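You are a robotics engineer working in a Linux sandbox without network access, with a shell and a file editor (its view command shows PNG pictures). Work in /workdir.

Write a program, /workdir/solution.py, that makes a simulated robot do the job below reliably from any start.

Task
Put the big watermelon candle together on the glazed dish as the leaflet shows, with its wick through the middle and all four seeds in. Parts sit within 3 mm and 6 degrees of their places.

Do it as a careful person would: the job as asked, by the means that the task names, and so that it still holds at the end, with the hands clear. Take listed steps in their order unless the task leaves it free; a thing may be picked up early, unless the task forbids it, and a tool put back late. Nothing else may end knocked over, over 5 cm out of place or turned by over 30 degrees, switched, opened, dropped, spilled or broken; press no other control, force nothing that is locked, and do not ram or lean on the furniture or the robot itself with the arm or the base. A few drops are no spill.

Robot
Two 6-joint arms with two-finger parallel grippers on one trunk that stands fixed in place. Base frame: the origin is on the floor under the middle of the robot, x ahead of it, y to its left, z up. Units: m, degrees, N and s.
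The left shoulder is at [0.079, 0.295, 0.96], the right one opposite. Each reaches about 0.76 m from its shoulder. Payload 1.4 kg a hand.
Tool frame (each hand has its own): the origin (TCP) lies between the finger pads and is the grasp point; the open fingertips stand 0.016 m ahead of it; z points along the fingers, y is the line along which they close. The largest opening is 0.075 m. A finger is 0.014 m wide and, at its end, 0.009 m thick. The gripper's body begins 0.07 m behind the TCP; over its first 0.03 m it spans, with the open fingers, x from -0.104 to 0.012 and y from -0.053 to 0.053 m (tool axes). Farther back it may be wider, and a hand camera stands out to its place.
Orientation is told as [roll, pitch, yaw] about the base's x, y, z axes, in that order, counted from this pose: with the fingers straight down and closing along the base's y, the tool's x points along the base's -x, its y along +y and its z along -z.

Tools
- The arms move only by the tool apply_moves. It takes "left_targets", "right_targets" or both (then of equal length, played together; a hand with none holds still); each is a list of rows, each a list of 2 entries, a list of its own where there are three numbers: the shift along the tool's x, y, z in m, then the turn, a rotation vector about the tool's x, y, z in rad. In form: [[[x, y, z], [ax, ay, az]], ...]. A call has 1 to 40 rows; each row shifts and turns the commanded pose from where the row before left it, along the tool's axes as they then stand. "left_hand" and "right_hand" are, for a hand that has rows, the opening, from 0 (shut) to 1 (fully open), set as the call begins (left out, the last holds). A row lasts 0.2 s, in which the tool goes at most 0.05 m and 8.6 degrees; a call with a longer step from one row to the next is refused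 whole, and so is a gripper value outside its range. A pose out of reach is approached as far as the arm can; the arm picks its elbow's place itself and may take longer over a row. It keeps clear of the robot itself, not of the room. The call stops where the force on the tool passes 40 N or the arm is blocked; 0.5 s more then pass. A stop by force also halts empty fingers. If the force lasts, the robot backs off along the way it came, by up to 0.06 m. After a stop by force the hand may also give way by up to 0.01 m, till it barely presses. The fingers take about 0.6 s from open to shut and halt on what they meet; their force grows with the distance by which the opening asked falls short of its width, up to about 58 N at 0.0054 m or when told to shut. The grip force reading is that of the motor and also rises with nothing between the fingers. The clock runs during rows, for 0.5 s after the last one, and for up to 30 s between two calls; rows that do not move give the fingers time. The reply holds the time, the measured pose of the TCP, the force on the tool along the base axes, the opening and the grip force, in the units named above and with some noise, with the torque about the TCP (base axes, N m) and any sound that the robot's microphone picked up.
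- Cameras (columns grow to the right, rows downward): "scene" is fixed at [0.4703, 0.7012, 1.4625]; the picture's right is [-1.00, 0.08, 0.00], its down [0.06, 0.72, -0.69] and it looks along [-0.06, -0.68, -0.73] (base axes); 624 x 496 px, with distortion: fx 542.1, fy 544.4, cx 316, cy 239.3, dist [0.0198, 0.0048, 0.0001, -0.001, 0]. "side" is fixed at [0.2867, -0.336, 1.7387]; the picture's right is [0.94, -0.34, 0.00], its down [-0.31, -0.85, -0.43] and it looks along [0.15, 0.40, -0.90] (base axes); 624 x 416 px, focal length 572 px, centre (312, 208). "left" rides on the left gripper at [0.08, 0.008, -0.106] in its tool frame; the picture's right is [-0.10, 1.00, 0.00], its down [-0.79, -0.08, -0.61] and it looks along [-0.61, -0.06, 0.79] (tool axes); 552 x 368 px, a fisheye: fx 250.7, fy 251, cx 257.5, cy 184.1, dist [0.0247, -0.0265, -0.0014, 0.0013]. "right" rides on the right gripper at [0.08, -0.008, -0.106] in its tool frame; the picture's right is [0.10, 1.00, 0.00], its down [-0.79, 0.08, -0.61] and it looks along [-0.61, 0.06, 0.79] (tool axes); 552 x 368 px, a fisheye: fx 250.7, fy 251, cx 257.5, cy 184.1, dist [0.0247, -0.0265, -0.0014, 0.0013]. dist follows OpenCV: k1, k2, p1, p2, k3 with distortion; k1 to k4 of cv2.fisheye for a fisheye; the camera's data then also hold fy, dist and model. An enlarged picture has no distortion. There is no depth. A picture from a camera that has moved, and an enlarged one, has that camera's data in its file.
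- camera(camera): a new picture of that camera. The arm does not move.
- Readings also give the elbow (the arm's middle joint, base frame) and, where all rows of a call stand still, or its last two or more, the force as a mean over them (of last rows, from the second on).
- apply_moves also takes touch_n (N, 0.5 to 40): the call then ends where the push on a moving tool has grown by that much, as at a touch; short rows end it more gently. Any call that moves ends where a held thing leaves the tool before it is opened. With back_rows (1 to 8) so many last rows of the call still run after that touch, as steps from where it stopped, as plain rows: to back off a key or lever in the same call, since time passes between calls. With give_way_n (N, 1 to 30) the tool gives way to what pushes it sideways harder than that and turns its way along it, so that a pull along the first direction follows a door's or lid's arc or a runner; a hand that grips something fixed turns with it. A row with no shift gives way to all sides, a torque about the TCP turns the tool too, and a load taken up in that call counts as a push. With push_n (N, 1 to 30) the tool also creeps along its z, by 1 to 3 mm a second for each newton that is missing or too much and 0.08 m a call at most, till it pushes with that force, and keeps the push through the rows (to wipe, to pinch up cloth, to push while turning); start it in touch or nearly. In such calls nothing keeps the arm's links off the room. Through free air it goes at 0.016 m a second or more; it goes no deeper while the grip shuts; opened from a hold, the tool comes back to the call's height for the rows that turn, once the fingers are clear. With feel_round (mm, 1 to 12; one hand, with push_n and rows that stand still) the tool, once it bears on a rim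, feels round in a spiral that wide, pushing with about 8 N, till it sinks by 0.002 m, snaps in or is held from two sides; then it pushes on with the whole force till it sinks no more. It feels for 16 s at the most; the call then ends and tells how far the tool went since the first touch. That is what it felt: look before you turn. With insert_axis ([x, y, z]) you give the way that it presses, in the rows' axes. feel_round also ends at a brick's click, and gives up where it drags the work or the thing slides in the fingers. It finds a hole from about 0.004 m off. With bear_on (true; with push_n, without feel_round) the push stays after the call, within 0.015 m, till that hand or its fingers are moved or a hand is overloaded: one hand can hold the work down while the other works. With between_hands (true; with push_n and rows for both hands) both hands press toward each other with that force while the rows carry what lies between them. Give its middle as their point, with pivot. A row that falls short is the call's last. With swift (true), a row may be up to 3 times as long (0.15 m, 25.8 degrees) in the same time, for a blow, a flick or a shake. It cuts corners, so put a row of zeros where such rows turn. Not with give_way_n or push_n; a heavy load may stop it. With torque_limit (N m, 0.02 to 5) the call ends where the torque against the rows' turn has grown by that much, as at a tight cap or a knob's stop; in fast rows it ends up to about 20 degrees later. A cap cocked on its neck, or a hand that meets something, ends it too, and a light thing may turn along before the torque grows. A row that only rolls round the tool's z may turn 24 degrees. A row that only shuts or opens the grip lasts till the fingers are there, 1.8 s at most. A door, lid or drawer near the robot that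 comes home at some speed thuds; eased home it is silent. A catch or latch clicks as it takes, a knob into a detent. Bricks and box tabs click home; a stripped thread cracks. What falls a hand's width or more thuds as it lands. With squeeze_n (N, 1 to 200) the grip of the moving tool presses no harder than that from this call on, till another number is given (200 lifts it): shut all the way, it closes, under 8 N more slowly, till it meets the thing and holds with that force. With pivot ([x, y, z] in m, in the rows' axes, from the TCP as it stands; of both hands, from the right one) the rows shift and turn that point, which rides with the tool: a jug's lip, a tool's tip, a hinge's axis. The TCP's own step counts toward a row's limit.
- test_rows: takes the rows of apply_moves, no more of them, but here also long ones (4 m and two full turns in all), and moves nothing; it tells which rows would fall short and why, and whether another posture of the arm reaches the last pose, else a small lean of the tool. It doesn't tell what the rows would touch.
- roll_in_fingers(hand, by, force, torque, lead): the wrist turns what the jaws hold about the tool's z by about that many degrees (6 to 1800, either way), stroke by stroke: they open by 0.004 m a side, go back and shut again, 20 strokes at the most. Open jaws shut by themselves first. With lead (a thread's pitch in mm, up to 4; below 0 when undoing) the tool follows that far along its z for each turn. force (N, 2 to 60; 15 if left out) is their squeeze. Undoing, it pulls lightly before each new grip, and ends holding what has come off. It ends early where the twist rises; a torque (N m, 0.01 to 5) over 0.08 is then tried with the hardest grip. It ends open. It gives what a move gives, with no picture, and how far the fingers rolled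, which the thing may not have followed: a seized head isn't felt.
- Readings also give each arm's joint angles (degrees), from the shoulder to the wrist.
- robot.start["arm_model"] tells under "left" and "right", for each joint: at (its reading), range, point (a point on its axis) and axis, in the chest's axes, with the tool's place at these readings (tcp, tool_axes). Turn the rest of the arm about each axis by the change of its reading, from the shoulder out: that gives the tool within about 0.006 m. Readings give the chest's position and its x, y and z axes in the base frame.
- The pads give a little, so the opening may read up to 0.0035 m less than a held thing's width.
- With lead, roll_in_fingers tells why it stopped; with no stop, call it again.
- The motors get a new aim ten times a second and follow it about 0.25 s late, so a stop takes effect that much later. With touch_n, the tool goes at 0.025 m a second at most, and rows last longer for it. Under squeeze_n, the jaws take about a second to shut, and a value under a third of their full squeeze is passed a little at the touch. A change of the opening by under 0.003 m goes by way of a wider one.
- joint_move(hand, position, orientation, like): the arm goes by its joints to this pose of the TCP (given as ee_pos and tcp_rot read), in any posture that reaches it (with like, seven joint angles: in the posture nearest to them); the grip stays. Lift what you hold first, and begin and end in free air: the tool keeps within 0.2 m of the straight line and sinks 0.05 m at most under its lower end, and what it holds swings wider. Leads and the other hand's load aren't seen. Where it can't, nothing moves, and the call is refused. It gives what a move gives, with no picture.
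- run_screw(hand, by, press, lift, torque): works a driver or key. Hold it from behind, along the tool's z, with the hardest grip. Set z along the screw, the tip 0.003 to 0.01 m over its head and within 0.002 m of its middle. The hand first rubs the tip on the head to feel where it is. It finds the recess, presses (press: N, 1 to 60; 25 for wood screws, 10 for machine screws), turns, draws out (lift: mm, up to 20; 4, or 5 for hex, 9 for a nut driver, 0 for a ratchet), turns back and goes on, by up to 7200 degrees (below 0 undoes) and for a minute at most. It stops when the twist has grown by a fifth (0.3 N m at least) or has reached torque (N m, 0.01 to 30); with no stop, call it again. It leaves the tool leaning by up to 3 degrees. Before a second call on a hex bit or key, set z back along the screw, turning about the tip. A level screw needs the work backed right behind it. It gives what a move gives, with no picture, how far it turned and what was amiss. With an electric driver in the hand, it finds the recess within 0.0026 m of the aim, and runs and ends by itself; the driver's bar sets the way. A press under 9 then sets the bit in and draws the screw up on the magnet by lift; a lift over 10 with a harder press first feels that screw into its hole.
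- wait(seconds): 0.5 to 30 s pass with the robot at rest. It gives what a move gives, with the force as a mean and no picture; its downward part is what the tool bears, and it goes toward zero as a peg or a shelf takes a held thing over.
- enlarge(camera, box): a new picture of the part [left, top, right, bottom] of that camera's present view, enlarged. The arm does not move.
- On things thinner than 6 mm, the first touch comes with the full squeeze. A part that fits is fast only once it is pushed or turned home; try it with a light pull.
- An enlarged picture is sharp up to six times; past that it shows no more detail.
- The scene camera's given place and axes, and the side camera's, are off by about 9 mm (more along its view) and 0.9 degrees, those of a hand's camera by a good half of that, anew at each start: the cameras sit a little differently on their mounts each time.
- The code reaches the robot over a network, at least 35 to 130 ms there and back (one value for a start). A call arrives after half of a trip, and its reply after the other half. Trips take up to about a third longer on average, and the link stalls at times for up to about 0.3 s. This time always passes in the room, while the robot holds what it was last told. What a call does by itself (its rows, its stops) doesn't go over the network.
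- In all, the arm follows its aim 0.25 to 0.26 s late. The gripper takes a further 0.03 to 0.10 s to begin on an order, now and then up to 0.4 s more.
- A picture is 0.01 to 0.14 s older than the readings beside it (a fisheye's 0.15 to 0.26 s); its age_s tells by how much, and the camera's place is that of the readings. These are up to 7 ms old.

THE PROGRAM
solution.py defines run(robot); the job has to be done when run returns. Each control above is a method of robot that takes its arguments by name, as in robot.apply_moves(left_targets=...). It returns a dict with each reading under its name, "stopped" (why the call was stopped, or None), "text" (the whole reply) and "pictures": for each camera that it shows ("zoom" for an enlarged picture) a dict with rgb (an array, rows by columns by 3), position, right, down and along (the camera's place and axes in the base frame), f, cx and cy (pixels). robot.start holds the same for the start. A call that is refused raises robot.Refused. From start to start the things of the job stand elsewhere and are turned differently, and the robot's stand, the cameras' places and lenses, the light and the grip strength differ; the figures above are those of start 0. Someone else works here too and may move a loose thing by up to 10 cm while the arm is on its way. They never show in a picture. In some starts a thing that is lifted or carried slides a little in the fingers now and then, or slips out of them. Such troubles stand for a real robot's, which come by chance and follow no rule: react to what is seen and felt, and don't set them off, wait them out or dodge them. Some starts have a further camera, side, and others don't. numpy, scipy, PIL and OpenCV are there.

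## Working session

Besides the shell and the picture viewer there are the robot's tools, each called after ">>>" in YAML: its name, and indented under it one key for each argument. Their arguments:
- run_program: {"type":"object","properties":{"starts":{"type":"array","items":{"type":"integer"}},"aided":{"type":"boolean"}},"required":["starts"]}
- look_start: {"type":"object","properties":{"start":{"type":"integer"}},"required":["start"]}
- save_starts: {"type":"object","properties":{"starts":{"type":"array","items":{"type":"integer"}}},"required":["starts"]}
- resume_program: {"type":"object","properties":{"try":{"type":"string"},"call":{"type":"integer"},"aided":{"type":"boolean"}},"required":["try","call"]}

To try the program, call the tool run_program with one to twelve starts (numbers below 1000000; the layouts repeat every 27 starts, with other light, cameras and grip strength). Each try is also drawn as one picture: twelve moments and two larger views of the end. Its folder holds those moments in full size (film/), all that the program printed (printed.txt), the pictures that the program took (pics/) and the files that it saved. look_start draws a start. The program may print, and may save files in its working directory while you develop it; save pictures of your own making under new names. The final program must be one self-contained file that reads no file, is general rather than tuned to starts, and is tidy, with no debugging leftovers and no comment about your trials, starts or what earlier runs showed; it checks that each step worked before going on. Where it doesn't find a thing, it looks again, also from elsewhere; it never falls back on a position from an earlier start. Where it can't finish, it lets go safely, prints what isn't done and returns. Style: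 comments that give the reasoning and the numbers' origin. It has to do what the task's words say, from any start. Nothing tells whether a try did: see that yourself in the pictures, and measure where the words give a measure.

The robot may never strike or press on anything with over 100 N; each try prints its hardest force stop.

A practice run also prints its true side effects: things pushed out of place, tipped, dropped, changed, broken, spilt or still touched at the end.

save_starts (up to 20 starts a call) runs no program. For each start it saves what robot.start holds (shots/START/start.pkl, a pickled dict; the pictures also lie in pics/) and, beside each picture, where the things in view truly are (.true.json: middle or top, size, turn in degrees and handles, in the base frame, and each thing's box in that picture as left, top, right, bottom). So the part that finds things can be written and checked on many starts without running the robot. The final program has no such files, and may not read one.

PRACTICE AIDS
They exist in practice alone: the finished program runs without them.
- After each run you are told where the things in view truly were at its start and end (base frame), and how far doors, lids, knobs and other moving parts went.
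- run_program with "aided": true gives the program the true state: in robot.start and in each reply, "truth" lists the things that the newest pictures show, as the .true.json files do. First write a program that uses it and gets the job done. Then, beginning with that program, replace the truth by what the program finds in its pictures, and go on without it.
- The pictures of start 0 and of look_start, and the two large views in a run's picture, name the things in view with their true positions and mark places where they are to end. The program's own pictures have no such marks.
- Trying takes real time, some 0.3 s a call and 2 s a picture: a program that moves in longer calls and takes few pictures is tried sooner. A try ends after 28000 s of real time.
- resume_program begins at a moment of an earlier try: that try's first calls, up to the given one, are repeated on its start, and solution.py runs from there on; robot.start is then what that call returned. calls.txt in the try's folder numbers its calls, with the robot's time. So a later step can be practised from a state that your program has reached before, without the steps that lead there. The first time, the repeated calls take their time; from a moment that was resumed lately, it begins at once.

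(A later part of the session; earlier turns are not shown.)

```bash
cd /workdir && cat src/j_*.py dev/hooks.py dev/run_dev.py dev/ft.py dev/cl.sh dev/m.py dev/lib.py dev/build.sh
```

```text
# ---------------------------------------------------------------------------------------------
# The job
# ---------------------------------------------------------------------------------------------

# Poses from which the left hand looks; the right hand's are their mirror images.
OVERLOOK = [(0.33, 0.17, 0.95, -25), (0.30, 0.10, 0.97, 0), (0.36, 0.14, 0.97, -60)]
# From the dish: x, y, the height, the heading and the pitch. They turn every joint well, as the
# calibration needs, and see each place from several sides.
SURVEY = [(-0.09, 0.14, 0.95, -25, 5), (-0.03, 0.10, 0.90, 0, 0), (-0.01, 0.03, 0.87, -95, 12),
          (0.09, 0.06, 0.88, -20, 25), (0.0, 0.06, 0.87, 40, 18), (0.06, 0.26, 0.88, 0, 20),
          (0.03, 0.27, 0.87, 75, 5), (-0.05, 0.30, 0.89, -65, 10), (-0.05, 0.27, 0.90, 0, -5)]
# The leaflet's steps after the dish, which is there already, and what each part goes on.
ORDER = [RIND, PITH, WICK, HEART] + [SEED] * 4
BASES = {RIND: DISH, PITH: RIND, WICK: PITH, HEART: PITH, SEED: HEART}


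class Job:
    def __init__(self, robot):
        self.robot = robot
        self.arms = [Arm(robot, hand) for hand in SIDE]
        for arm in self.arms:
            arm.take_aim()
            arm.open_to(MAX_OPENING)
            arm.glide(arm.joints(PARKING[arm.hand]))
        self.room = Room(self.find_board())
        self.eyes = Eyes(self.room)
        self.hands = Hands(self.room, self.arms, self.eyes)
        self.leads = {}     # for each shape, further places where it may have been spotted
        self.upset = False  # whether the last step failed halfway

    def find_board(self):
        """The board's middle, by the dish on it, seen from high over anything on the table."""
        for (x, y, z, heading), arm in itertools.product(OVERLOOK, self.arms):
            side = SIDE[arm.hand]
            arm.glide(arm.joints(shift(x, side * y, z) @ tool_turn(side * heading * DEG, 5 * DEG)))
            picture = arm.look()
            dish = spot_dish(picture)
            if dish is not None:
                room = Room(np.array([dish[0], dish[1], BOARD_TOP]) - DISH_ON_BOARD)
                Eyes(room).find_grey(arm, picture)
                if Eyes(room).take_bearings(arm, picture, arm.links):
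                    # The shoulder's seeming shift is the board's; the calibration starts anew.
                    board = room.board - np.append(arm.calibration.errors[6:8], 0)
                    arm.calibration = Calibration(arm.hand, arm.calibration.mount)
                    return board
            arm.glide(arm.joints(PARKING[arm.hand]))
        raise Trouble("the dish and its board are not to be seen")

    def survey_poses(self, arm):
        side, planner = SIDE[arm.hand], Planner(self.room, self.arms)
        for x, y, z, heading, pitch in SURVEY:
            place = self.room.board + DISH_ON_BOARD + [x, side * y, z - BOARD_TOP]
            inward = unit((arm_root(arm.hand) - place) * [1, 1, 0])
            for pull, more in sorted(itertools.product(np.arange(0, 0.2, 0.01), (0, 8, 16)),
                                     key=lambda pair: pair[0] + 0.004 * pair[1]):
                tool = shift(*place + pull * inward) @ tool_turn(side * heading * DEG, (pitch + more) * DEG)
                if planner.joint_strain(arm, tool) < 2 and planner.clearance(arm, tool, MAX_OPENING) > 0.04:
                    yield tool
                    break

    def survey(self):
        """Calibrates both arms; gives wide pictures of everything on the table."""
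        pictures = []
        for arm in self.arms:
            waiting, mounted = [], bool(arm.calibration.sights)
            arm.open_to(MAX_OPENING)
            for tool in self.survey_poses(arm):
                self.hands.go(arm, tool)
                if not mounted:
                    self.eyes.find_grey(arm, arm.look())
                    mounted = self.eyes.find_mount(arm)
                    if not mounted:
                        continue
                waiting.append((arm.look(), arm.links))
                if self.eyes.take_bearings(arm, *waiting[-1]):
                    pictures.append(waiting.pop()[0])
            pictures += [picture for picture, links in waiting
                         if self.eyes.take_bearings(arm, picture, links)]
            if len(arm.calibration.sights) < 5:
                raise Trouble(f"the {arm.hand} camera does not make out the board")
        return pictures

    # Finding the parts

    def parts_of(self, shape):
        return [part for part in self.room.parts if part.shape is shape]

    def take_stock(self):
        """Spots the parts, the big ones first, as they hide the small ones."""
        pictures = self.survey()
        for shape in (RIND, HEART, PITH):
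            self.leads[shape] = candidates(self.room, pictures, shape)
            for pose in self.leads[shape]:
                part = Part(shape, pose)
                whole = [each for each in pictures if each.sees(each.pixels(part.solid)).mean() > 0.9]
                whole.sort(key=lambda picture: length(picture.eye - part.middle))
                if any(self.eyes.recognise(part, picture) for picture in whole[:3]):
                    self.room.parts.append(part)
                    break
        self.eyes.find_leaflet(pictures)
        for shape in (SEED, WICK):
            self.leads[shape] = candidates(self.room, pictures, shape)
            for _ in range(min(len(self.leads[shape]), ORDER.count(shape))):
                self.room.parts.append(Part(shape, self.leads[shape].pop(0)))

    def examine(self, part):
        """Looks closely at a part that is only spotted, if need be from a second side."""
        for arm in self.hands.views(part.middle, 0.055 + part.shape.radius + part.shape.height / 4, 2):
            self.hands.look(arm)
            if self.eyes.recognise(part, arm.zoom(part.solid, 8 * MM + 0.3 * part.shape.radius)):
                part.lost = False
                return True
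        return False

    def _leads(self, shape, lost):
        """Where to look for a part: round where it was lost, then ever more widely."""
        if lost is not None:
            place = lost.middle * [1, 1, 0] + BOARD_TOP * UP
            pictures = [self.hands.look(arm) for arm in self.hands.views(place, 0.15, 4)]
            near = [pose for pose in candidates(self.room, pictures, shape)
                    if length(pose[:3, 3] - place) < 0.25]
            yield from near[:3]
        leads, self.leads[shape] = self.leads[shape], []
        yield from leads[:3]
        yield from candidates(self.room, self.survey(), shape)[:4]

    def search(self, shape, lost=None):
        """Finds a part of this shape that is not on the map."""
        for pose in self._leads(shape, lost):
            part = Part(shape, pose)
            self.room.parts.append(part)
            try:
                found = self.examine(part)
            finally:
                self.room.parts.remove(part)
            if found:
                self.room.parts = [each for each in self.room.parts if each is not lost] + [part]
                return
        raise Trouble(f"the {shape.name} is not found")

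    def bring_map_up_to_date(self, shape):
        """Sees to it that no part is missing, and that those of this shape are measured."""
        for _ in range(12):
            lost = [part for part in self.room.parts if part.lost]
            missing = [each for each in ORDER if len(self.parts_of(each)) < ORDER.count(each)]
            unchecked = [part for part in self.parts_of(shape) if not part.checked]
            if lost:
                self.search(lost[0].shape, lost[0])
            elif missing:
                self.search(missing[0])
            elif unchecked:
                part = min(unchecked, key=lambda part: length(part.middle - self.busy_arm().tool[:3, 3]))
                part.lost = not self.examine(part)
            else:
                return
        raise Trouble("the parts are not where they are seen")

    # Building

    def busy_arm(self):
        return min(self.arms, key=is_parked)

    def goals(self, shape, base):
        """A function that lists the (pose, cost) places on the base for a part at some pose."""
        seat = shift(*carry(base.pose, [0, 0, shape.seat]))

        def cost(yaw):
            # A hand turns by 90 degrees either way, so pockets in line with an arm are best filled.
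            return (shape is HEART) * sum(
                math.sin(2 * (yaw - bearing(seat[:3, 3] - arm_root(hand)))) ** 2 for hand in SIDE)

        return lambda pose: [(seat @ spin("z", yaw), cost(yaw)) for yaw in bearing(pose[:, 0]) + HEADINGS]

    def next_seed(self, heart, rise):
        """The seed and pocket to begin with, so that all pairs together are easiest."""
        seeds = self.parts_of(SEED)
        pockets = [heart.pose @ spin("z", k * math.pi / 2) @ shift(HEART.POCKET_RADIUS, 0, SEED.seat)
                   @ spin("z", math.pi) for k in range(4)]
        pockets = [pocket for pocket in pockets if all(
            length(gap(pocket, seed.pose)[:3]) > 0.01 for seed in seeds if seed.base)]
        costs = {}
        for seed in (seed for seed in seeds if seed.base is None):
            planner = Planner(self.room, self.arms, seed)
            costs[seed] = [planner.finish(seed.pose, lambda _, pocket=pocket: [(pocket, 0)], rise)[0]
                           for pocket in pockets]
        pairings = [list(zip(costs, order)) for order in itertools.permutations(range(len(pockets)))]
        pairs = min(pairings, key=lambda pairs: sum(min(costs[seed][k], 15) for seed, k in pairs))
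        seed, k = min(pairs, key=lambda pair: min(costs[pair[0]][pair[1]], 15)
                      + 20 * length(pair[0].middle - self.busy_arm().tool[:3, 3]))
        return seed, lambda _: [(pockets[k], 0)]

    def move_one(self, shape, base):
        """Moves a loose part of the shape onto the base, or to a place on the way there."""
        in_the_way = [base] + (self.parts_of(WICK) if shape is HEART else [])
        rise = max(part.top for part in in_the_way) - base.pose[2, 3] - shape.seat + 7 * MM
        if shape is SEED:
            part, goals = self.next_seed(base, rise)
        else:
            part, goals = self.parts_of(shape)[0], self.goals(shape, base)
        hold, end, final = Planner(self.room, self.arms, part).transfer(goals, rise)
        self.hands.take(part, hold)
        if final:
            self.hands.put(hold.arm, end, rise, base)
            self.check_seat(part, hold.arm)
        else:
            self.hands.put_down(hold.arm, end)

    def check_seat(self, part, arm):
        """Measures a part that has just been let go against its base; if it is off, it is loose."""
        base, seat = part.base, inverse(part.base.pose) @ part.pose
        picture = arm.zoom(np.vstack([part.solid, base.solid]), 3 * MM)
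        fit = self.eyes.fit(base, picture, self.eyes.at_rest(base, 2), 3 * MM)
        if fit.support > 0.55:
            base.pose = fit.pose
        part.pose = base.pose @ seat
        spread = tolerance_of(1.5, 0.3 if part.shape is WICK else 2, 3)
        fit = self.eyes.fit(part, picture, spread, 4 * MM)
        off = gap(part.pose, fit.pose)
        print(" ", part.shape.name, f"{fit.support:.2f}", off / tolerance_of(1, 1, 1))
        # The task allows 3 mm and 6 degrees; the measure itself is good to a sixth of that.
        if fit.support < 0.55 or length(off[:3]) > 3.5 * MM or length(off[3:]) > 6 * DEG:
            part.base, part.checked = None, False
            raise Trouble(f"the {part.shape.name} does not sit in its place")
        part.pose = fit.pose
        if part.shape is HEART:
            self.parts_of(WICK)[0].base = part

    def recover(self):
        """After a step has failed: nothing in the fingers, and these clear of everything."""
        for arm in self.arms:
            if arm.held:
                self.hands.put_down(arm, Planner(self.room, self.arms, arm.held).aside(arm))
            elif not is_parked(arm):
                near = [top for x, y, radius, top in self.room.posts()
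                        if length(arm.tool[:2, 3] - [x, y]) < radius + 0.05]
                self.hands.withdraw(arm, max(near, default=BOARD_TOP))

    def build(self):
        for step, shape in enumerate(ORDER):
            base = self.parts_of(BASES[shape])[0]
            for attempt in itertools.count():
                if sum(part.base is not None for part in self.room.parts) > step:
                    break
                if attempt == 10:
                    raise Trouble(f"the {shape.name} could not be put in")
                try:
                    if self.upset:
                        self.recover()
                        self.upset = False
                    self.bring_map_up_to_date(shape)
                    self.move_one(shape, base)
                except Trouble as trouble:
                    print(trouble)
                    self.upset = True

# ---- development hooks ----
import pickle, time, sys, traceback
np.set_printoptions(precision=1, suppress=True, linewidth=200)
FITS = []; CALLS = [0]; TRUTH = {}
class Spy:
    def __init__(s, r): SPY.append(s); s.r = r; s.start = r.start; s.Refused = r.Refused; s.log = open("calls.log", "w")
    def __getattr__(s, name):
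        def f(**kw):
            CALLS[0] += 1; out = getattr(s.r, name)(**kw)
            if out.get("truth") and out.get("pictures"): TRUTH["now"] = out["truth"]; TRUTH.setdefault("all", []).extend(out["truth"])
            h = "left" if "left_targets" in kw else "right"
            s.log.write(f"{CALLS[0]} {name} {sys._getframe(1).f_code.co_name}<{'<'.join(x.name for x in traceback.extract_stack()[-3:-8:-1])} " + (f"{h} n={len(kw[h + '_targets'])} t={out['time']} p={out[h + '_ee_pos']} F={out[h + '_force']} w={out[h + '_gripper_width']} g={out[h + '_grip_force']} {out['stopped'] or ''} {out.get('sound') or out.get('sounds') or ''}" if name == "apply_moves" else "") + "\n"); s.log.flush()
            return out
        return f
def overlay(pic, items, text):
    im = np.clip(pic.colours[..., ::-1] * 125, 0, 255).astype(np.uint8).copy()
    im[(cv2.dilate(pic.hidden, np.ones((3, 3))) > 0) & (pic.hidden == 0)] = (0, 200, 200)
    for edges, pose, col in items:
        for e in edges(carry(inverse(pose), pic.eye)):
            if len(e.points):
                uv = pic.pixels(carry(pose, e.points))
                for u in uv[pic.sees(uv)]: im[max(0, int(u[1] - .5)):int(u[1] + 1.5), max(0, int(u[0] - .5)):int(u[0] + 1.5)] = col
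    cv2.putText(im, text, (4, 16), 0, .5, (0, 0, 0), 3); cv2.putText(im, text, (4, 16), 0, .5, (255, 255, 255), 1); return im
_fit_init = Fit.__init__
FL = open("fits.log", "w")
def _spy_fit(self, pictures, edges, guess, spread, reach):
    _fit_init(self, pictures, edges, guess, spread, reach)
    st = [x.name for x in traceback.extract_stack()[-2:-6:-1]]; fr = sys._getframe(1).f_locals; name = fr["shape"].name if "shape" in fr else ""
    FITS.append(1); tag = f"{CALLS[0]:04d}_{len(FITS):04d}_{name}_{st[1]}"
    FL.write(f"{tag} {st[2]} sup {self.support:.2f} n {self.seen} moved {gap(guess, self.pose) / tolerance_of(1, 1, 1)} at {self.pose[:3, 3] / MM}\n"); FL.flush()
    if name and not QUIET[0] and st[1] != "recognise":
        cv2.imwrite(f"fit_{tag}.jpg", overlay(pictures[-1], [(edges, guess, (255, 200, 0)), (edges, self.pose, (255, 0, 255))], f"{tag} {self.support:.2f}"))
        pickle.dump(dict(pics=[pack(p) for p in pictures], guess=guess, spread=spread, reach=reach, pose=self.pose, name=name, truth=TRUTH.get("now")), open(f"fit_{tag}.pkl", "wb"))
QUIET = [False]
def pack(p): return dict(p.__dict__, colours=cv2.imencode(".png", np.clip(p.colours * 100 + .5, 0, 255).astype(np.uint8))[1], hidden=cv2.imencode(".png", p.hidden)[1])
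Fit.__init__ = _spy_fit
_recognise = Eyes.recognise
def _spy_recognise(self, part, picture):
    guess = part.pose; ok = _recognise(self, part, picture); tag = f"{CALLS[0]:04d}_{len(FITS):04d}_{part.shape.name}_recognise"
    cv2.imwrite(f"fit_{tag}.jpg", overlay(picture, [(part.shape.edges, guess, (255, 200, 0)), (part.shape.edges, part.pose, (255, 0, 255))], f"{tag} {ok} {tilt_of(part.pose) / DEG:.0f}"))
    pickle.dump(dict(pics=[pack(picture)], guess=guess, pose=part.pose, name=part.shape.name, truth=TRUTH.get("now"), ok=ok), open(f"fit_{tag}.pkl", "wb")); return ok
Eyes.recognise = _spy_recognise
_land = Arm._land
LANDS = []
def _spy_land(self, commands, start, end, learning):
    q0, leads = self.q, self.leads.copy(); _land(self, commands, start, end, learning)
    LANDS.append(dict(call=CALLS[0], hand=self.hand, q0=q0, start=start, end=end, q=self.q, leads=leads, learning=learning, held=self.held and self.held.shape.name))
    SPY[0].log.write("     turn " + " ".join(f"{a / DEG:5.1f}" for a in end - start) + " miss " + " ".join(f"{a / DEG:5.2f}" for a in self.q - end) + f" mm {gap(tool_at(self.hand, end), tool_at(self.hand, self.q))[:3] / MM}\n")
Arm._land = _spy_land
SPY = []
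def guarded(f):
    def run(robot):
        try: f(robot)
        except Exception as e:
            print("EXC", repr(e), "at call", CALLS[0], "<".join(f"{x.name}:{x.lineno}" for x in traceback.extract_tb(e.__traceback__)[::-1][:6]))
        pickle.dump(LANDS, open("lands.pkl", "wb"))
    return run
import io
class _P(pickle.Pickler):
    def persistent_id(s, o):
        if isinstance(o, Spy): return "robot"
        if isinstance(o, (Shape, type)):
            for k, v in globals().items():
                if v is o and k[0] != "_" and (isinstance(o, Shape) or o.__module__ == Shape.__module__): return k
class _U(pickle.Unpickler):
    def persistent_load(s, k): return SPY[0] if k == "robot" else globals()[k]
def checkpoint(job, tag=""):
    with open(f"ck_{CALLS[0]:04d}{tag}.pkl", "wb") as f: _P(f).dump((job, CALLS[0], TRUTH.get("now")))
def restore(path):
    job, CALLS[0], TRUTH["now"] = _U(open(path, "rb")).load(); return job
RESUME = None
_move_one = Job.move_one
def _spy_move(self, shape, base):
    SPY[0].log.write(f"== move {shape.name}\n"); return _move_one(self, shape, base)
Job.move_one = _spy_move
_update = Job.bring_map_up_to_date
def _spy_update(self, shape): checkpoint(self); return _update(self, shape)
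Job.bring_map_up_to_date = _spy_update
_recover = Job.recover
def _spy_recover(self): checkpoint(self); return _recover(self)
Job.recover = _spy_recover
_survey = Job.survey
def _spy_survey(self):
    pictures = _survey(self)
    if not os.path.exists("survey.pkl"): pickle.dump(dict(pics=[pack(p) for p in pictures], board=self.room.board, truth=TRUTH.get("all")), open("survey.pkl", "wb"))
    return pictures
Job.survey = _spy_survey
_print = print
def print(*a): _print(CALLS[0], *a); SPY[0].log.write("== " + " ".join(map(str, a)) + "\n")
import os
@guarded
def run(robot):
    robot = Spy(robot)
    if RESUME: job = restore(RESUME)
    else: job = Job(robot); job.take_stock()
    job.build()
    for arm in job.arms: job.hands.park(arm)
# ft.py rundir [glob]: fits against the truth
from lib import *
R=sys.argv[1]; np.set_printoptions(precision=1)
fs=sorted(glob.glob(f'../runs/{R}/fit_'+(sys.argv[2] if len(sys.argv)>2 else '*')+'.pkl'))
sv=glob.glob(f'../runs/{R}/survey.pkl') or sorted(glob.glob(f'../runs/*_{R.split("_")[1]}/survey.pkl'))[-1:]
d=load_survey(sv[0])[3]
for f in fs:
    F=pickle.load(open(f,'rb')); sh=SH[F['name']]; m=carry(F['pose'],sh.middle)-d
    ts=[t for t in F['truth'] or [] if F['name'] in t['name']]
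    if ts:
        t=min(ts,key=lambda t:length(m-t['centre'])); print(f.split('fit_')[1][:-4],(m-t['centre'])/MM,f"tilt {tilt_of(F['pose'])/DEG:.1f}/{t['tilt']} dyaw {wrapped(bearing(F['pose'][:,0])-t['yaw']*DEG)/DEG:.0f}")
# cl.sh from to : short call log
awk -v a=$1 -v b=$2 '/^[0-9]/{n=$1} n>=a && n<=b' calls.log | sed -E 's/apply_moves _call<(_command<_land<_spy_land<)?//; s/<(mount|run|<module>)[^ ]*//; s/ t=[0-9.]+//; s/, /,/g; s/ +/ /g' | cut -c1-${3:-130}
import sys,glob,cv2
from plot import grid
cols=int(sys.argv[1]); k=float(sys.argv[2]); fs=[f for a in sys.argv[3:] for f in sorted(glob.glob(a))]
grid([cv2.resize(cv2.imread(f),None,fx=k,fy=k,interpolation=cv2.INTER_AREA) for f in fs],cols,'/tmp/m.png')
import glob,pickle,sys
for f in sorted(glob.glob('/workdir/src/[a-y]_*.py')): exec(compile(open(f).read(),f,'exec'))
from plot import grid,panel
from truth import truth
np.set_printoptions(precision=2,suppress=True,linewidth=200)
U6=np.array([MM]*3+[DEG]*3)
def show(pic,items=(),k=1.0,text='',gain=110,mask=True):
    im=np.clip(pic.colours[...,::-1]*gain,0,255).astype(np.uint8).copy()
    if mask: im[(cv2.dilate(pic.hidden,np.ones((3,3)))>0)&(pic.hidden==0)]=(0,255,255)
    im=cv2.resize(im,None,fx=k,fy=k,interpolation=cv2.INTER_CUBIC if k>1 else cv2.INTER_AREA)
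    for edges,pose in items:
        for e in edges(carry(inverse(pose),pic.eye)):
            uv=pic.pixels(carry(pose,e.points))
            if len(uv):
                for u in uv[pic.sees(uv)]*k: im[max(0,int(u[1]-.5)):int(u[1]+1.5),max(0,int(u[0]-.5)):int(u[0]+1.5)]=(255,0,255)
    cv2.putText(im,text,(4,14),0,.45,(255,255,255),1); return im
def unpack(d):
    p=Picture.__new__(Picture); p.__dict__.update(d); p.colours=cv2.imdecode(d['colours'],-1).astype(np.float32)/100; p.hidden=cv2.imdecode(d['hidden'],-1); return p
def pack(p): return dict(p.__dict__, colours=cv2.imencode(".png", np.clip(p.colours * 100 + .5, 0, 255).astype(np.uint8))[1], hidden=cv2.imencode(".png", p.hidden)[1])
SH={'rind':RIND,'pith':PITH,'heart':HEART,'wick':WICK,'seed':SEED,'dish':DISH}
def load_survey(f):
    S=pickle.load(open(f,'rb')); T=list({(t['name'],tuple(t['centre'])):t for t in S['truth']}.values())
    d=S['board']+DISH_ON_BOARD-[t['centre'] for t in T if 'dish' in t['name']][0]; d[2]=0
    return [unpack(p) for p in S['pics']],Room(S['board']),T,d
def load_fit(f):
    F=pickle.load(open(f,'rb')); F['pics']=[unpack(p) for p in F['pics']]; return F
#!/bin/sh
# build.sh [dev run file]: solution.py from the modules, with the hooks if a run file is given
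cd /workdir
if [ -n "$1" ]; then cat src/[a-y]_*.py dev/hooks.py dev/$1 > solution.py; else cat src/*.py > solution.py; fi
python3 -m py_compile solution.py && wc -l solution.py
```

```bash
cd /workdir && for s in 1 3 4 24; do echo "--- $s"; cat runs/019_start$s/printed.txt | head -40; done; ls runs/019_start1 | head -150 | tr '\n' ' '
```

```text
--- 1
75   rind 0.90 [ 0.8 -0.5 -0.   0.   0.1 -1.1]
101   pith 0.96 [ 1.  -0.8 -0.6  0.2  0.1 -0.9]
133   wick 0.89 [ 0.9 -0.9  0.2 -1.   0.9  0.4]
159   heart 0.92 [-0.6 -0.4 -0.1 -0.  -0.2 -0.2]
196   seed 0.41 [ 0.4  0.5 -0.5  1.6  5.5 -6.8]
196 the seed does not sit in its place
232   seed 0.78 [ 1.7 -2.8  0.2 11.4  3.  -1.4]
232 the seed does not sit in its place
262   seed 0.78 [ 1.1  1.3  1.2 -1.5 14.2  4.2]
262 the seed does not sit in its place
279 there is no free way for the right arm
297 there is no free way for the right arm
309 there is no free way for the right arm
323 there is no free way for the right arm
333 there is no free way for the right arm
353 there is no free way for the right arm
365 there is no free way for the right arm
365 EXC Trouble('the seed could not be put in') at call 365 build:2029<run:2135<run:2092
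--- 3
75   rind 0.96 [ 1.  -0.9 -0.2  0.  -0.1  0.9]
99   pith 0.92 [ 0.3 -0.9 -0.5  0.3  0.  -0.9]
131   wick 0.82 [ 1.8 -1.3  0.2 -1.3  0.9 -0. ]
164   heart 0.81 [ 1.1 -0.6  0.6 -0.7 -0.4  1.4]
186 the seed is not where it was seen
231   seed 0.59 [ 0.2  0.8  2.   5.3 12.   2.8]
231 the seed does not sit in its place
260   seed 0.60 [ -1.9   1.2  -0.3   4.    8.6 -10.2]
260 the seed does not sit in its place
318 the seed is not in the fingers as it was
375   seed 0.78 [ 4.2 -2.4  4.8  0.2  2.1 -2. ]
375 the seed does not sit in its place
406 there is no free way for the right arm
407 there is no free way for the right arm
408 there is no free way for the right arm
409 there is no free way for the right arm
410 there is no free way for the right arm
410 EXC Trouble('the seed could not be put in') at call 410 build:2029<run:2135<run:2092
--- 4
66 the rind slipped out of the fingers
96 the rind slipped out of the fingers
138   rind 0.92 [ 0.2 -0.  -0.2  0.1  0.1  2.1]
161   pith 0.90 [ 0.1 -0.4 -0.5  0.2 -0.1 -0.5]
191   wick 0.80 [ 2.1 -0.1 -0.1 -0.2 -0.7  3. ]
219   heart 0.69 [ 0.   0.4  0.5  0.2 -0.8  0.1]
259   seed 0.52 [ 2.4 -0.1  0.5  0.3  3.1 -8.1]
259 the seed does not sit in its place
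280 there is no free way for the right arm
312 the fingers shut to 0.0 mm on the seed
333 there is no free way for the right arm
345 there is no free way for the right arm
358 there is no free way for the right arm
384 the fingers shut to 0.0 mm on the seed
403 the seed is not where it was seen
424 the fingers shut to 0.0 mm on the seed
456 the fingers shut to 0.1 mm on the seed
456 EXC Trouble('the seed could not be put in') at call 456 build:2029<run:2135<run:2092
--- 24
71   rind 0.91 [ 1.2 -0.8 -0.3  0.2  0.5  2.3]
96   pith 0.55 [ 0.5 -0.3 -0.4  0.3  1.1  4. ]
96 the pith does not sit in its place
113 there is no free way for the left arm
122 there is no free way for the left arm
129 there is no free way for the left arm
138 there is no free way for the left arm
147 there is no free way for the left arm
154 there is no free way for the left arm
163 there is no free way for the left arm
172 there is no free way for the left arm
179 there is no free way for the left arm
179 EXC Trouble('the pith could not be put in') at call 179 build:2029<run:2135<run:2092
calls.log calls.txt ck_0051.pkl ck_0075.pkl ck_0101.pkl ck_0133.pkl ck_0159.pkl ck_0196.pkl ck_0200.pkl ck_0232.pkl ck_0234.pkl ck_0262.pkl ck_0264.pkl ck_0279.pkl ck_0280.pkl ck_0297.pkl ck_0298.pkl ck_0309.pkl ck_0310.pkl ck_0323.pkl ck_0324.pkl ck_0333.pkl ck_0334.pkl ck_0353.pkl ck_0354.pkl film film.png fit_0051_0040_rind_recognise.jpg fit_0051_0040_rind_recognise.pkl fit_0051_0041_heart_recognise.jpg fit_0051_0041_heart_recognise.pkl fit_0051_0042_pith_recognise.jpg fit_0051_0042_pith_recognise.pkl fit_0058_0045_rind__refit.jpg fit_0058_0045_rind__refit.pkl fit_0060_0046_rind__refit.jpg fit_0060_0046_rind__refit.pkl fit_0063_0047_rind__check_held.jpg fit_0063_0047_rind__check_held.pkl fit_0069_0048_rind__check_held.jpg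 fit_0069_0048_rind__check_held.pkl fit_0069_0049_dish__refit.jpg fit_0069_0049_dish__refit.pkl fit_0075_0050_dish_check_seat.jpg fit_0075_0050_dish_check_seat.pkl fit_0075_0051_rind_check_seat.jpg fit_0075_0051_rind_check_seat.pkl fit_0082_0053_pith__refit.jpg fit_0082_0053_pith__refit.pkl fit_0085_0054_pith__refit.jpg fit_0085_0054_pith__refit.pkl fit_0089_0055_pith__check_held.jpg fit_0089_0055_pith__check_held.pkl fit_0094_0056_pith__check_held.jpg fit_0094_0056_pith__check_held.pkl fit_0094_0057_rind__refit.jpg fit_0094_0057_rind__refit.pkl fit_0101_0058_rind_check_seat.jpg fit_0101_0058_rind_check_seat.pkl fit_0101_0059_pith_check_seat.jpg fit_0101_0059_pith_check_seat.pkl fit_0106_0061_wick_recognise.jpg fit_0106_0061_wick_recognise.pkl fit_0112_0063_wick__refit.jpg fit_0112_0063_wick__refit.pkl fit_0115_0064_wick__refit.jpg fit_0115_0064_wick__refit.pkl fit_0118_0065_wick__check_held.jpg fit_0118_0065_wick__check_held.pkl fit_0122_0066_wick__check_held.jpg fit_0122_0066_wick__check_held.pkl fit_0122_0067_pith__refit.jpg fit_0122_0067_pith__refit.pkl fit_0127_0068_wick__check_held.jpg fit_0127_0068_wick__check_held.pkl fit_0127_0069_pith__refit.jpg fit_0127_0069_pith__refit.pkl fit_0133_0070_pith_check_seat.jpg fit_0133_0070_pith_check_seat.pkl fit_0133_0071_wick_check_seat.jpg fit_0133_0071_wick_check_seat.pkl fit_0141_0073_heart__refit.jpg fit_0141_0073_heart__refit.pkl fit_0143_0074_heart__refit.jpg fit_0143_0074_heart__refit.pkl fit_0146_0075_heart__check_held.jpg fit_0146_0075_heart__check_held.pkl fit_0151_0076_heart__check_held.jpg fit_0151_0076_heart__check_held.pkl fit_0151_0077_pith__refit.jpg fit_0151_0077_pith__refit.pkl fit_0159_0078_pith_check_seat.jpg fit_0159_0078_pith_check_seat.pkl fit_0159_0079_heart_check_seat.jpg fit_0159_0079_heart_check_seat.pkl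 fit_0165_0140_seed_recognise.jpg fit_0165_0140_seed_recognise.pkl fit_0168_0153_seed_recognise.jpg fit_0168_0153_seed_recognise.pkl fit_0171_0166_seed_recognise.jpg fit_0171_0166_seed_recognise.pkl fit_0174_0179_seed_recognise.jpg fit_0174_0179_seed_recognise.pkl fit_0180_0181_seed__refit.jpg fit_0180_0181_seed__refit.pkl fit_0183_0182_seed__refit.jpg fit_0183_0182_seed__refit.pkl fit_0186_0183_seed__check_held.jpg fit_0186_0183_seed__check_held.pkl fit_0190_0184_seed__check_held.jpg fit_0190_0184_seed__check_held.pkl fit_0190_0185_heart__refit.jpg fit_0190_0185_heart__refit.pkl fit_0196_0186_heart_check_seat.jpg fit_0196_0186_heart_check_seat.pkl fit_0196_0187_seed_check_seat.jpg fit_0196_0187_seed_check_seat.pkl fit_0205_0248_seed_recognise.jpg fit_0205_0248_seed_recognise.pkl fit_0208_0309_seed_recognise.jpg fit_0208_0309_seed_recognise.pkl fit_0214_0311_seed__refit.jpg fit_0214_0311_seed__refit.pkl fit_0217_0312_seed__refit.jpg fit_0217_0312_seed__refit.pkl fit_0220_0313_seed__check_held.jpg fit_0220_0313_seed__check_held.pkl fit_0224_0314_seed__check_held.jpg fit_0224_0314_seed__check_held.pkl fit_0224_0315_heart__refit.jpg fit_0224_0315_heart__refit.pkl fit_0232_0316_heart_check_seat.jpg fit_0232_0316_heart_check_seat.pkl fit_0232_0317_seed_check_seat.jpg fit_0232_0317_seed_check_seat.pkl fit_0238_0378_seed_recognise.jpg fit_0238_0378_seed_recognise.pkl fit_0244_0380_seed__refit.jpg fit_0244_0380_seed__refit.pkl fit_0247_0381_seed__refit.jpg fit_0247_0381_seed__refit.pkl fit_0251_0382_seed__check_held.jpg fit_0251_0382_seed__check_held.pkl fit_0255_0383_seed__check_held.jpg fit_0255_0383_seed__check_held.pkl fit_0255_0384_heart__refit.jpg fit_0255_0384_heart__refit.pkl fit_0262_0385_heart_check_seat.jpg fit_0262_0385_heart_check_seat.pkl fit_0262_0386_seed_check_seat.jpg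 
```

```bash
cd /workdir/dev && python3 ft.py 019_start1 '*seed*'; ls ../shots/1/ ../shots/1/pics; cat ../shots/1/pics/*scene*.true.json | head -c 3000
```

```text
0165_0140_seed_recognise [ 0.1  1.6 -1.2] tilt 0.9/0 dyaw 179
0168_0153_seed_recognise [-0.   1.2 -1.4] tilt 0.2/0 dyaw 178
0171_0166_seed_recognise [-0.3  0.5 -1.8] tilt 1.0/0 dyaw -180
0174_0179_seed_recognise [ 0.3  1.1 -1.4] tilt 0.6/0 dyaw -180
0180_0181_seed__refit [ 1.   0.4 -2.4] tilt 2.6/0 dyaw -178
0183_0182_seed__refit [ 1.3  1.  -2.9] tilt 3.1/0 dyaw -178
0186_0183_seed__check_held [ 2.5  1.6 -3.3] tilt 7.1/3 dyaw 177
0190_0184_seed__check_held [ 2.7 -1.6 -4.9] tilt 4.3/5 dyaw 176
0196_0187_seed_check_seat [ 4.9  1.7 -2.7] tilt 5.6/44 dyaw 165
0205_0248_seed_recognise [ 3.8  1.4 -2.1] tilt 0.2/44 dyaw 172
0208_0309_seed_recognise [ -0.8  -2.8 -77.9] tilt 90.4/44 dyaw 37
0214_0311_seed__refit [-0.2  1.2 -2.5] tilt 0.7/0 dyaw 180
0217_0312_seed__refit [-0.   1.9 -2.4] tilt 0.4/0 dyaw 180
0220_0313_seed__check_held [ 0.1  4.1 -4.3] tilt 1.5/0 dyaw -180
0224_0314_seed__check_held [ 5.1 -3.5 -7.2] tilt 3.7/1 dyaw -180
0232_0317_seed_check_seat [ 3.1 -3.3 -1.1] tilt 11.7/47 dyaw 168
0238_0378_seed_recognise [ -2.1   0.7 -71.6] tilt 0.1/47 dyaw 131
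0244_0380_seed__refit [ 0.4 -1.2 -3.4] tilt 1.0/0 dyaw -180
0247_0381_seed__refit [ 3.7 -0.9 -3.4] tilt 0.9/0 dyaw 180
0251_0382_seed__check_held [ 5.1 -1.4 -5.7] tilt 5.8/1 dyaw -179
0255_0383_seed__check_held [ 4.5  4.9 -5.5] tilt 2.3/4 dyaw 180
0262_0386_seed_check_seat [2.4 1.  0.2] tilt 14.2/42 dyaw 177
0268_0447_seed_recognise [-0.6 -0.5 -0.7] tilt 0.2/42 dyaw 172
0271_0508_seed_recognise [-0.6 -0.5 -0.7] tilt 0.2/42 dyaw 172
0291_0577_seed_recognise [-124.6  -14.   -81. ] tilt 0.0/42 dyaw 127
0294_0638_seed_recognise [-124.6  -14.   -81. ] tilt 0.0/42 dyaw 127
0297_0699_seed_recognise [-128.2  -80.   -81. ] tilt 0.0/42 dyaw 127
0309_0764_seed_recognise [-59.   86.2  -9. ] tilt 0.0/0 dyaw 77
0323_0829_seed_recognise [-124.6  -40.   -81. ] tilt 0.0/50 dyaw -151
0345_0898_seed_recognise [-124.6  -38.8  -81. ] tilt 0.0/50 dyaw -151
0350_0959_seed_recognise [-124.6  -38.8  -81. ] tilt 0.0/50 dyaw -151
0353_1020_seed_recognise [-137.2  -88.2  -81. ] tilt 0.0/90 dyaw -91
0365_1085_seed_recognise [-63.8 135.4  -9. ] tilt 0.0/0 dyaw 77
../shots/1/:
pics
start.pkl

../shots/1/pics:
000_left.json
000_left.png
000_left.true.json
000_right.json
000_right.png
000_right.true.json
000_scene.json
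000_scene.png
000_scene.true.json
000_side.json
000_side.png
000_side.true.json
{"time_s": 0.0, "things": [{"name": "wax rind shell", "centre": [0.512, 0.333, 0.761], "size": [0.09, 0.09, 0.044], "yaw": 52.0, "tilt": 0, "foot_top_z": [0.739, 0.783], "box": [317, 357, 387, 425]}, {"name": "wax pith shell", "centre": [0.389, 0.228, 0.763], "size": [0.073, 0.073, 0.048], "yaw": 1.0, "tilt": 0, "foot_top_z": [0.739, 0.787], "box": [343, 275, 392, 326]}, {"name": "short wick", "centre": [0.447, -0.022, 0.773], "size": [0.018, 0.018, 0.068], "yaw": 68.0, "tilt": 0, "foot_top_z": [0.739, 0.807], "box": [242, 214, 252, 248]}, {"name": "wax melon heart", "centre": [0.533, 0.001, 0.766], "size": [0.057, 0.057, 0.054], "yaw": 59.0, "tilt": 0, "foot_top_z": [0.739, 0.792], "box": [189, 238, 226, 281]}, {"name": "wax seed", "centre": [0.47, -0.087, 0.747], "size": [0.015, 0.008, 0.016], "yaw": -99.0, "tilt": 0, "foot_top_z": [0.739, 0.755], "box": [213, 222, 219, 232]}, {"name": "wax seed", "centre": [0.512, -0.116, 0.747], "size": [0.015, 0.008, 0.016], "yaw": 144.0, "tilt": 0, "foot_top_z": [0.739, 0.755], "box": [184, 224, 193, 233]}, {"name": "wax seed", "centre": [0.346, -0.166, 0.747], "size": [0.015, 0.008, 0.016], "yaw": 10.0, "tilt": 0, "foot_top_z": [0.739, 0.755], "box": [247, 177, 254, 186]}, {"name": "wax seed", "centre": [0.307, -0.213, 0.747], "size": [0.015, 0.008, 0.016], "yaw": -77.0, "tilt": 0, "foot_top_z": [0.739, 0.755], "box": [250, 160, 257, 169]}, {"name": "glazed candle dish", "centre": [0.385, 0.08, 0.749], "size": [0.156, 0.156, 0.021], "yaw": -90.0, "tilt": 0, "foot_top_z": [0.739, 0.76], "box": [263, 222, 355, 285]}, {"name": "melon board", "centre": [0.435, 0.08, 0.737], "size": [0.7, 0.31, 0.014], "yaw": -90.0, "tilt": 0, "foot_top_z": [0.73, 0.744], "box":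 [115, 153, 514, 498]}]}
```

```bash
cd /workdir/dev && python3 m.py 4 0.72 '../runs/019_start1/fit_018*.jpg' '../runs/019_start1/fit_019*.jpg' '../runs/019_start1/fit_0224*.jpg' '../runs/019_start1/fit_0232*seed*.jpg' '../runs/019_start1/fit_0255*heart*.jpg' '../runs/019_start1/fit_0262*seed*.jpg'; cd ../runs/019_start1; sh ../../dev/cl.sh 175 198 170
```

```text
175 joint_move take_aim<take<move_one<_spy_move<build 
176 open_to<take<move_one<_spy_move<build right n=3 p=[0.3078,-0.2103,0.8123] F=[0.4,0.3,-0.5] w=0.0238 g=0.0 
177 glide<_travel right n=21 p=[0.3474,-0.1628,0.7951] F=[0.2,0.5,0.4] w=0.0238 g=0.2 
 turn -4.2 17.3 -20.9 4.7 -0.8 -75.8 miss 0.07 0.15 -0.17 0.05 0.06 0.26 mm [ 0.3 0.5 -0.3]
178 glide<_travel right n=7 p=[0.3455,-0.1628,0.7796] F=[-0.2,0.0,-0.4] w=0.0238 g=0.1 
 turn -0.1 1.9 1.1 -3.0 -0.1 -0.3 miss 0.21 0.18 -0.05 0.25 -0.06 0.02 mm [-1.6 0.4 -0.6]
179 camera look<look<take<move_one<_spy_move<build 
180 enlarge zoom<take<move_one<_spy_move<build 
181 step<settle right n=15 p=[0.3484,-0.1626,0.7788] F=[-0.2,0.5,0.5] w=0.0238 g=0.1 
 turn 0.8 0.0 0.0 -0.7 -1.7 1.3 miss -0.04 -0.02 0.02 -0.06 0.17 0.01 mm [0.1 0.3 0.1]
182 step<settle right n=17 p=[0.3486,-0.163,0.7587] F=[1.2,0.5,-0.8] w=0.0238 g=0.0 
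 turn 0.0 3.3 0.0 -2.7 0.0 0.7 miss -0.08 0.10 -0.02 -0.04 0.06 0.08 mm [ 0.1 -0.4 -0.5]
183 enlarge zoom<take<move_one<_spy_move<build 
184 open_to<take<move_one<_spy_move<build right n=3 p=[0.3485,-0.1631,0.7588] F=[1.7,-0.3,-0.4] w=0.007 g=34.6 
185 step<rise right n=14 p=[0.3464,-0.1642,0.7779] F=[1.5,1.5,-0.1] w=0.007 g=34.7 
 turn 0.0 -3.4 0.0 2.9 0.0 0.2 miss 0.01 0.22 0.03 0.17 -0.03 0.04 mm [-1.4 -0.7 -1.1]
186 enlarge zoom<take<move_one<_spy_move<build 
187 glide<_travel right n=11 p=[0.2648,-0.2019,0.7946] F=[-1.7,-1.1,0.7] w=0.007 g=35.0 
 turn -0.1 -17.4 23.4 -5.9 0.0 0.1 miss -0.16 -0.36 0.02 0.13 0.05 0.28 mm [ 0.6 -0.5 1.4]
188 glide<_travel right n=20 p=[0.3389,-0.0007,0.8499] F=[0.3,0.6,0.4] w=0.007 g=35.2 
 turn 14.6 16.4 -38.7 18.6 7.5 -72.1 miss -0.07 0.07 -0.12 0.05 -0.19 0.03 mm [ 1. -0.6 -0.2]
189 glide<_travel right n=13 p=[0.3995,0.0653,0.8531] F=[-6.2,-5.1,-1.0] w=0.007 g=34.8 
 turn 1.6 21.0 -36.8 15.4 0.1 -1.5 miss 0.06 -0.43 0.34 -0.24 -0.09 -0.28 mm [0.1 0.5 2. ]
190 enlarge zoom<_line_up<put<move_one<_spy_move<build 
191 step<settle right n=14 p=[0.3996,0.0639,0.8507] F=[1.7,0.5,-0.7] w=0.007 g=35.3 
 turn -1.4 0.9 0.0 0.0 3.9 1.6 miss 0.06 0.07 -0.21 0.09 -0.16 -0.28 mm [0.4 0.4 0.1]
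192 step<_lower right n=13 p=[0.4005,0.0649,0.8392] F=[-3.8,-2.3,-0.5] w=0.007 g=34.8 
 turn 0.0 2.4 -1.2 0.0 0.0 0.7 miss 0.01 -0.27 -0.09 0.03 0.05 -0.07 mm [0.6 0.8 2.7]
193 step<_lower right n=7 p=[0.4002,0.0653,0.8387] F=[-2.9,-1.2,0.1] w=0.007 g=35.2 
 turn 0.0 0.5 0.0 0.0 0.0 0.0 miss 0.06 -0.44 0.07 -0.10 -0.00 -0.06 mm [0.5 1. 3.3]
194 open_to<withdraw<let_go<put<move_one right n=3 p=[0.4002,0.0653,0.8388] F=[1.2,0.4,0.4] w=0.0158 g=0.1 
195 step<rise right n=13 p=[0.3984,0.0632,0.8522] F=[-2.2,-2.7,-1.5] w=0.0158 g=0.1 
 turn 0.0 -2.3 0.0 1.3 0.0 0.0 miss -0.06 0.70 -0.10 0.27 0.01 0.05 mm [-1.1 -1.6 -5.4]
196 enlarge zoom<check_seat<move_one<_spy_move<build 
== seed 0.41 [ 0.4 0.5 -0.5 1.6 5.5 -6.8]
== the seed does not sit in its place
197 open_to<withdraw<recover<_spy_recover<build right n=3 p=[0.3978,0.0642,0.8525] F=[-2.2,-1.3,-0.6] w=0.0253 g=0.1 
198 step<rise right n=11 p=[0.3964,0.0627,0.8537] F=[1.4,1.6,-1.0] w=0.0253 g=0.1 
 turn 0.0 -1.5 0.7 0.0 0.0 0.0 miss -0.03 0.90 0.11 -0.10 -0.01 0.05 mm [-1.2 -1.3 -7.9]
```

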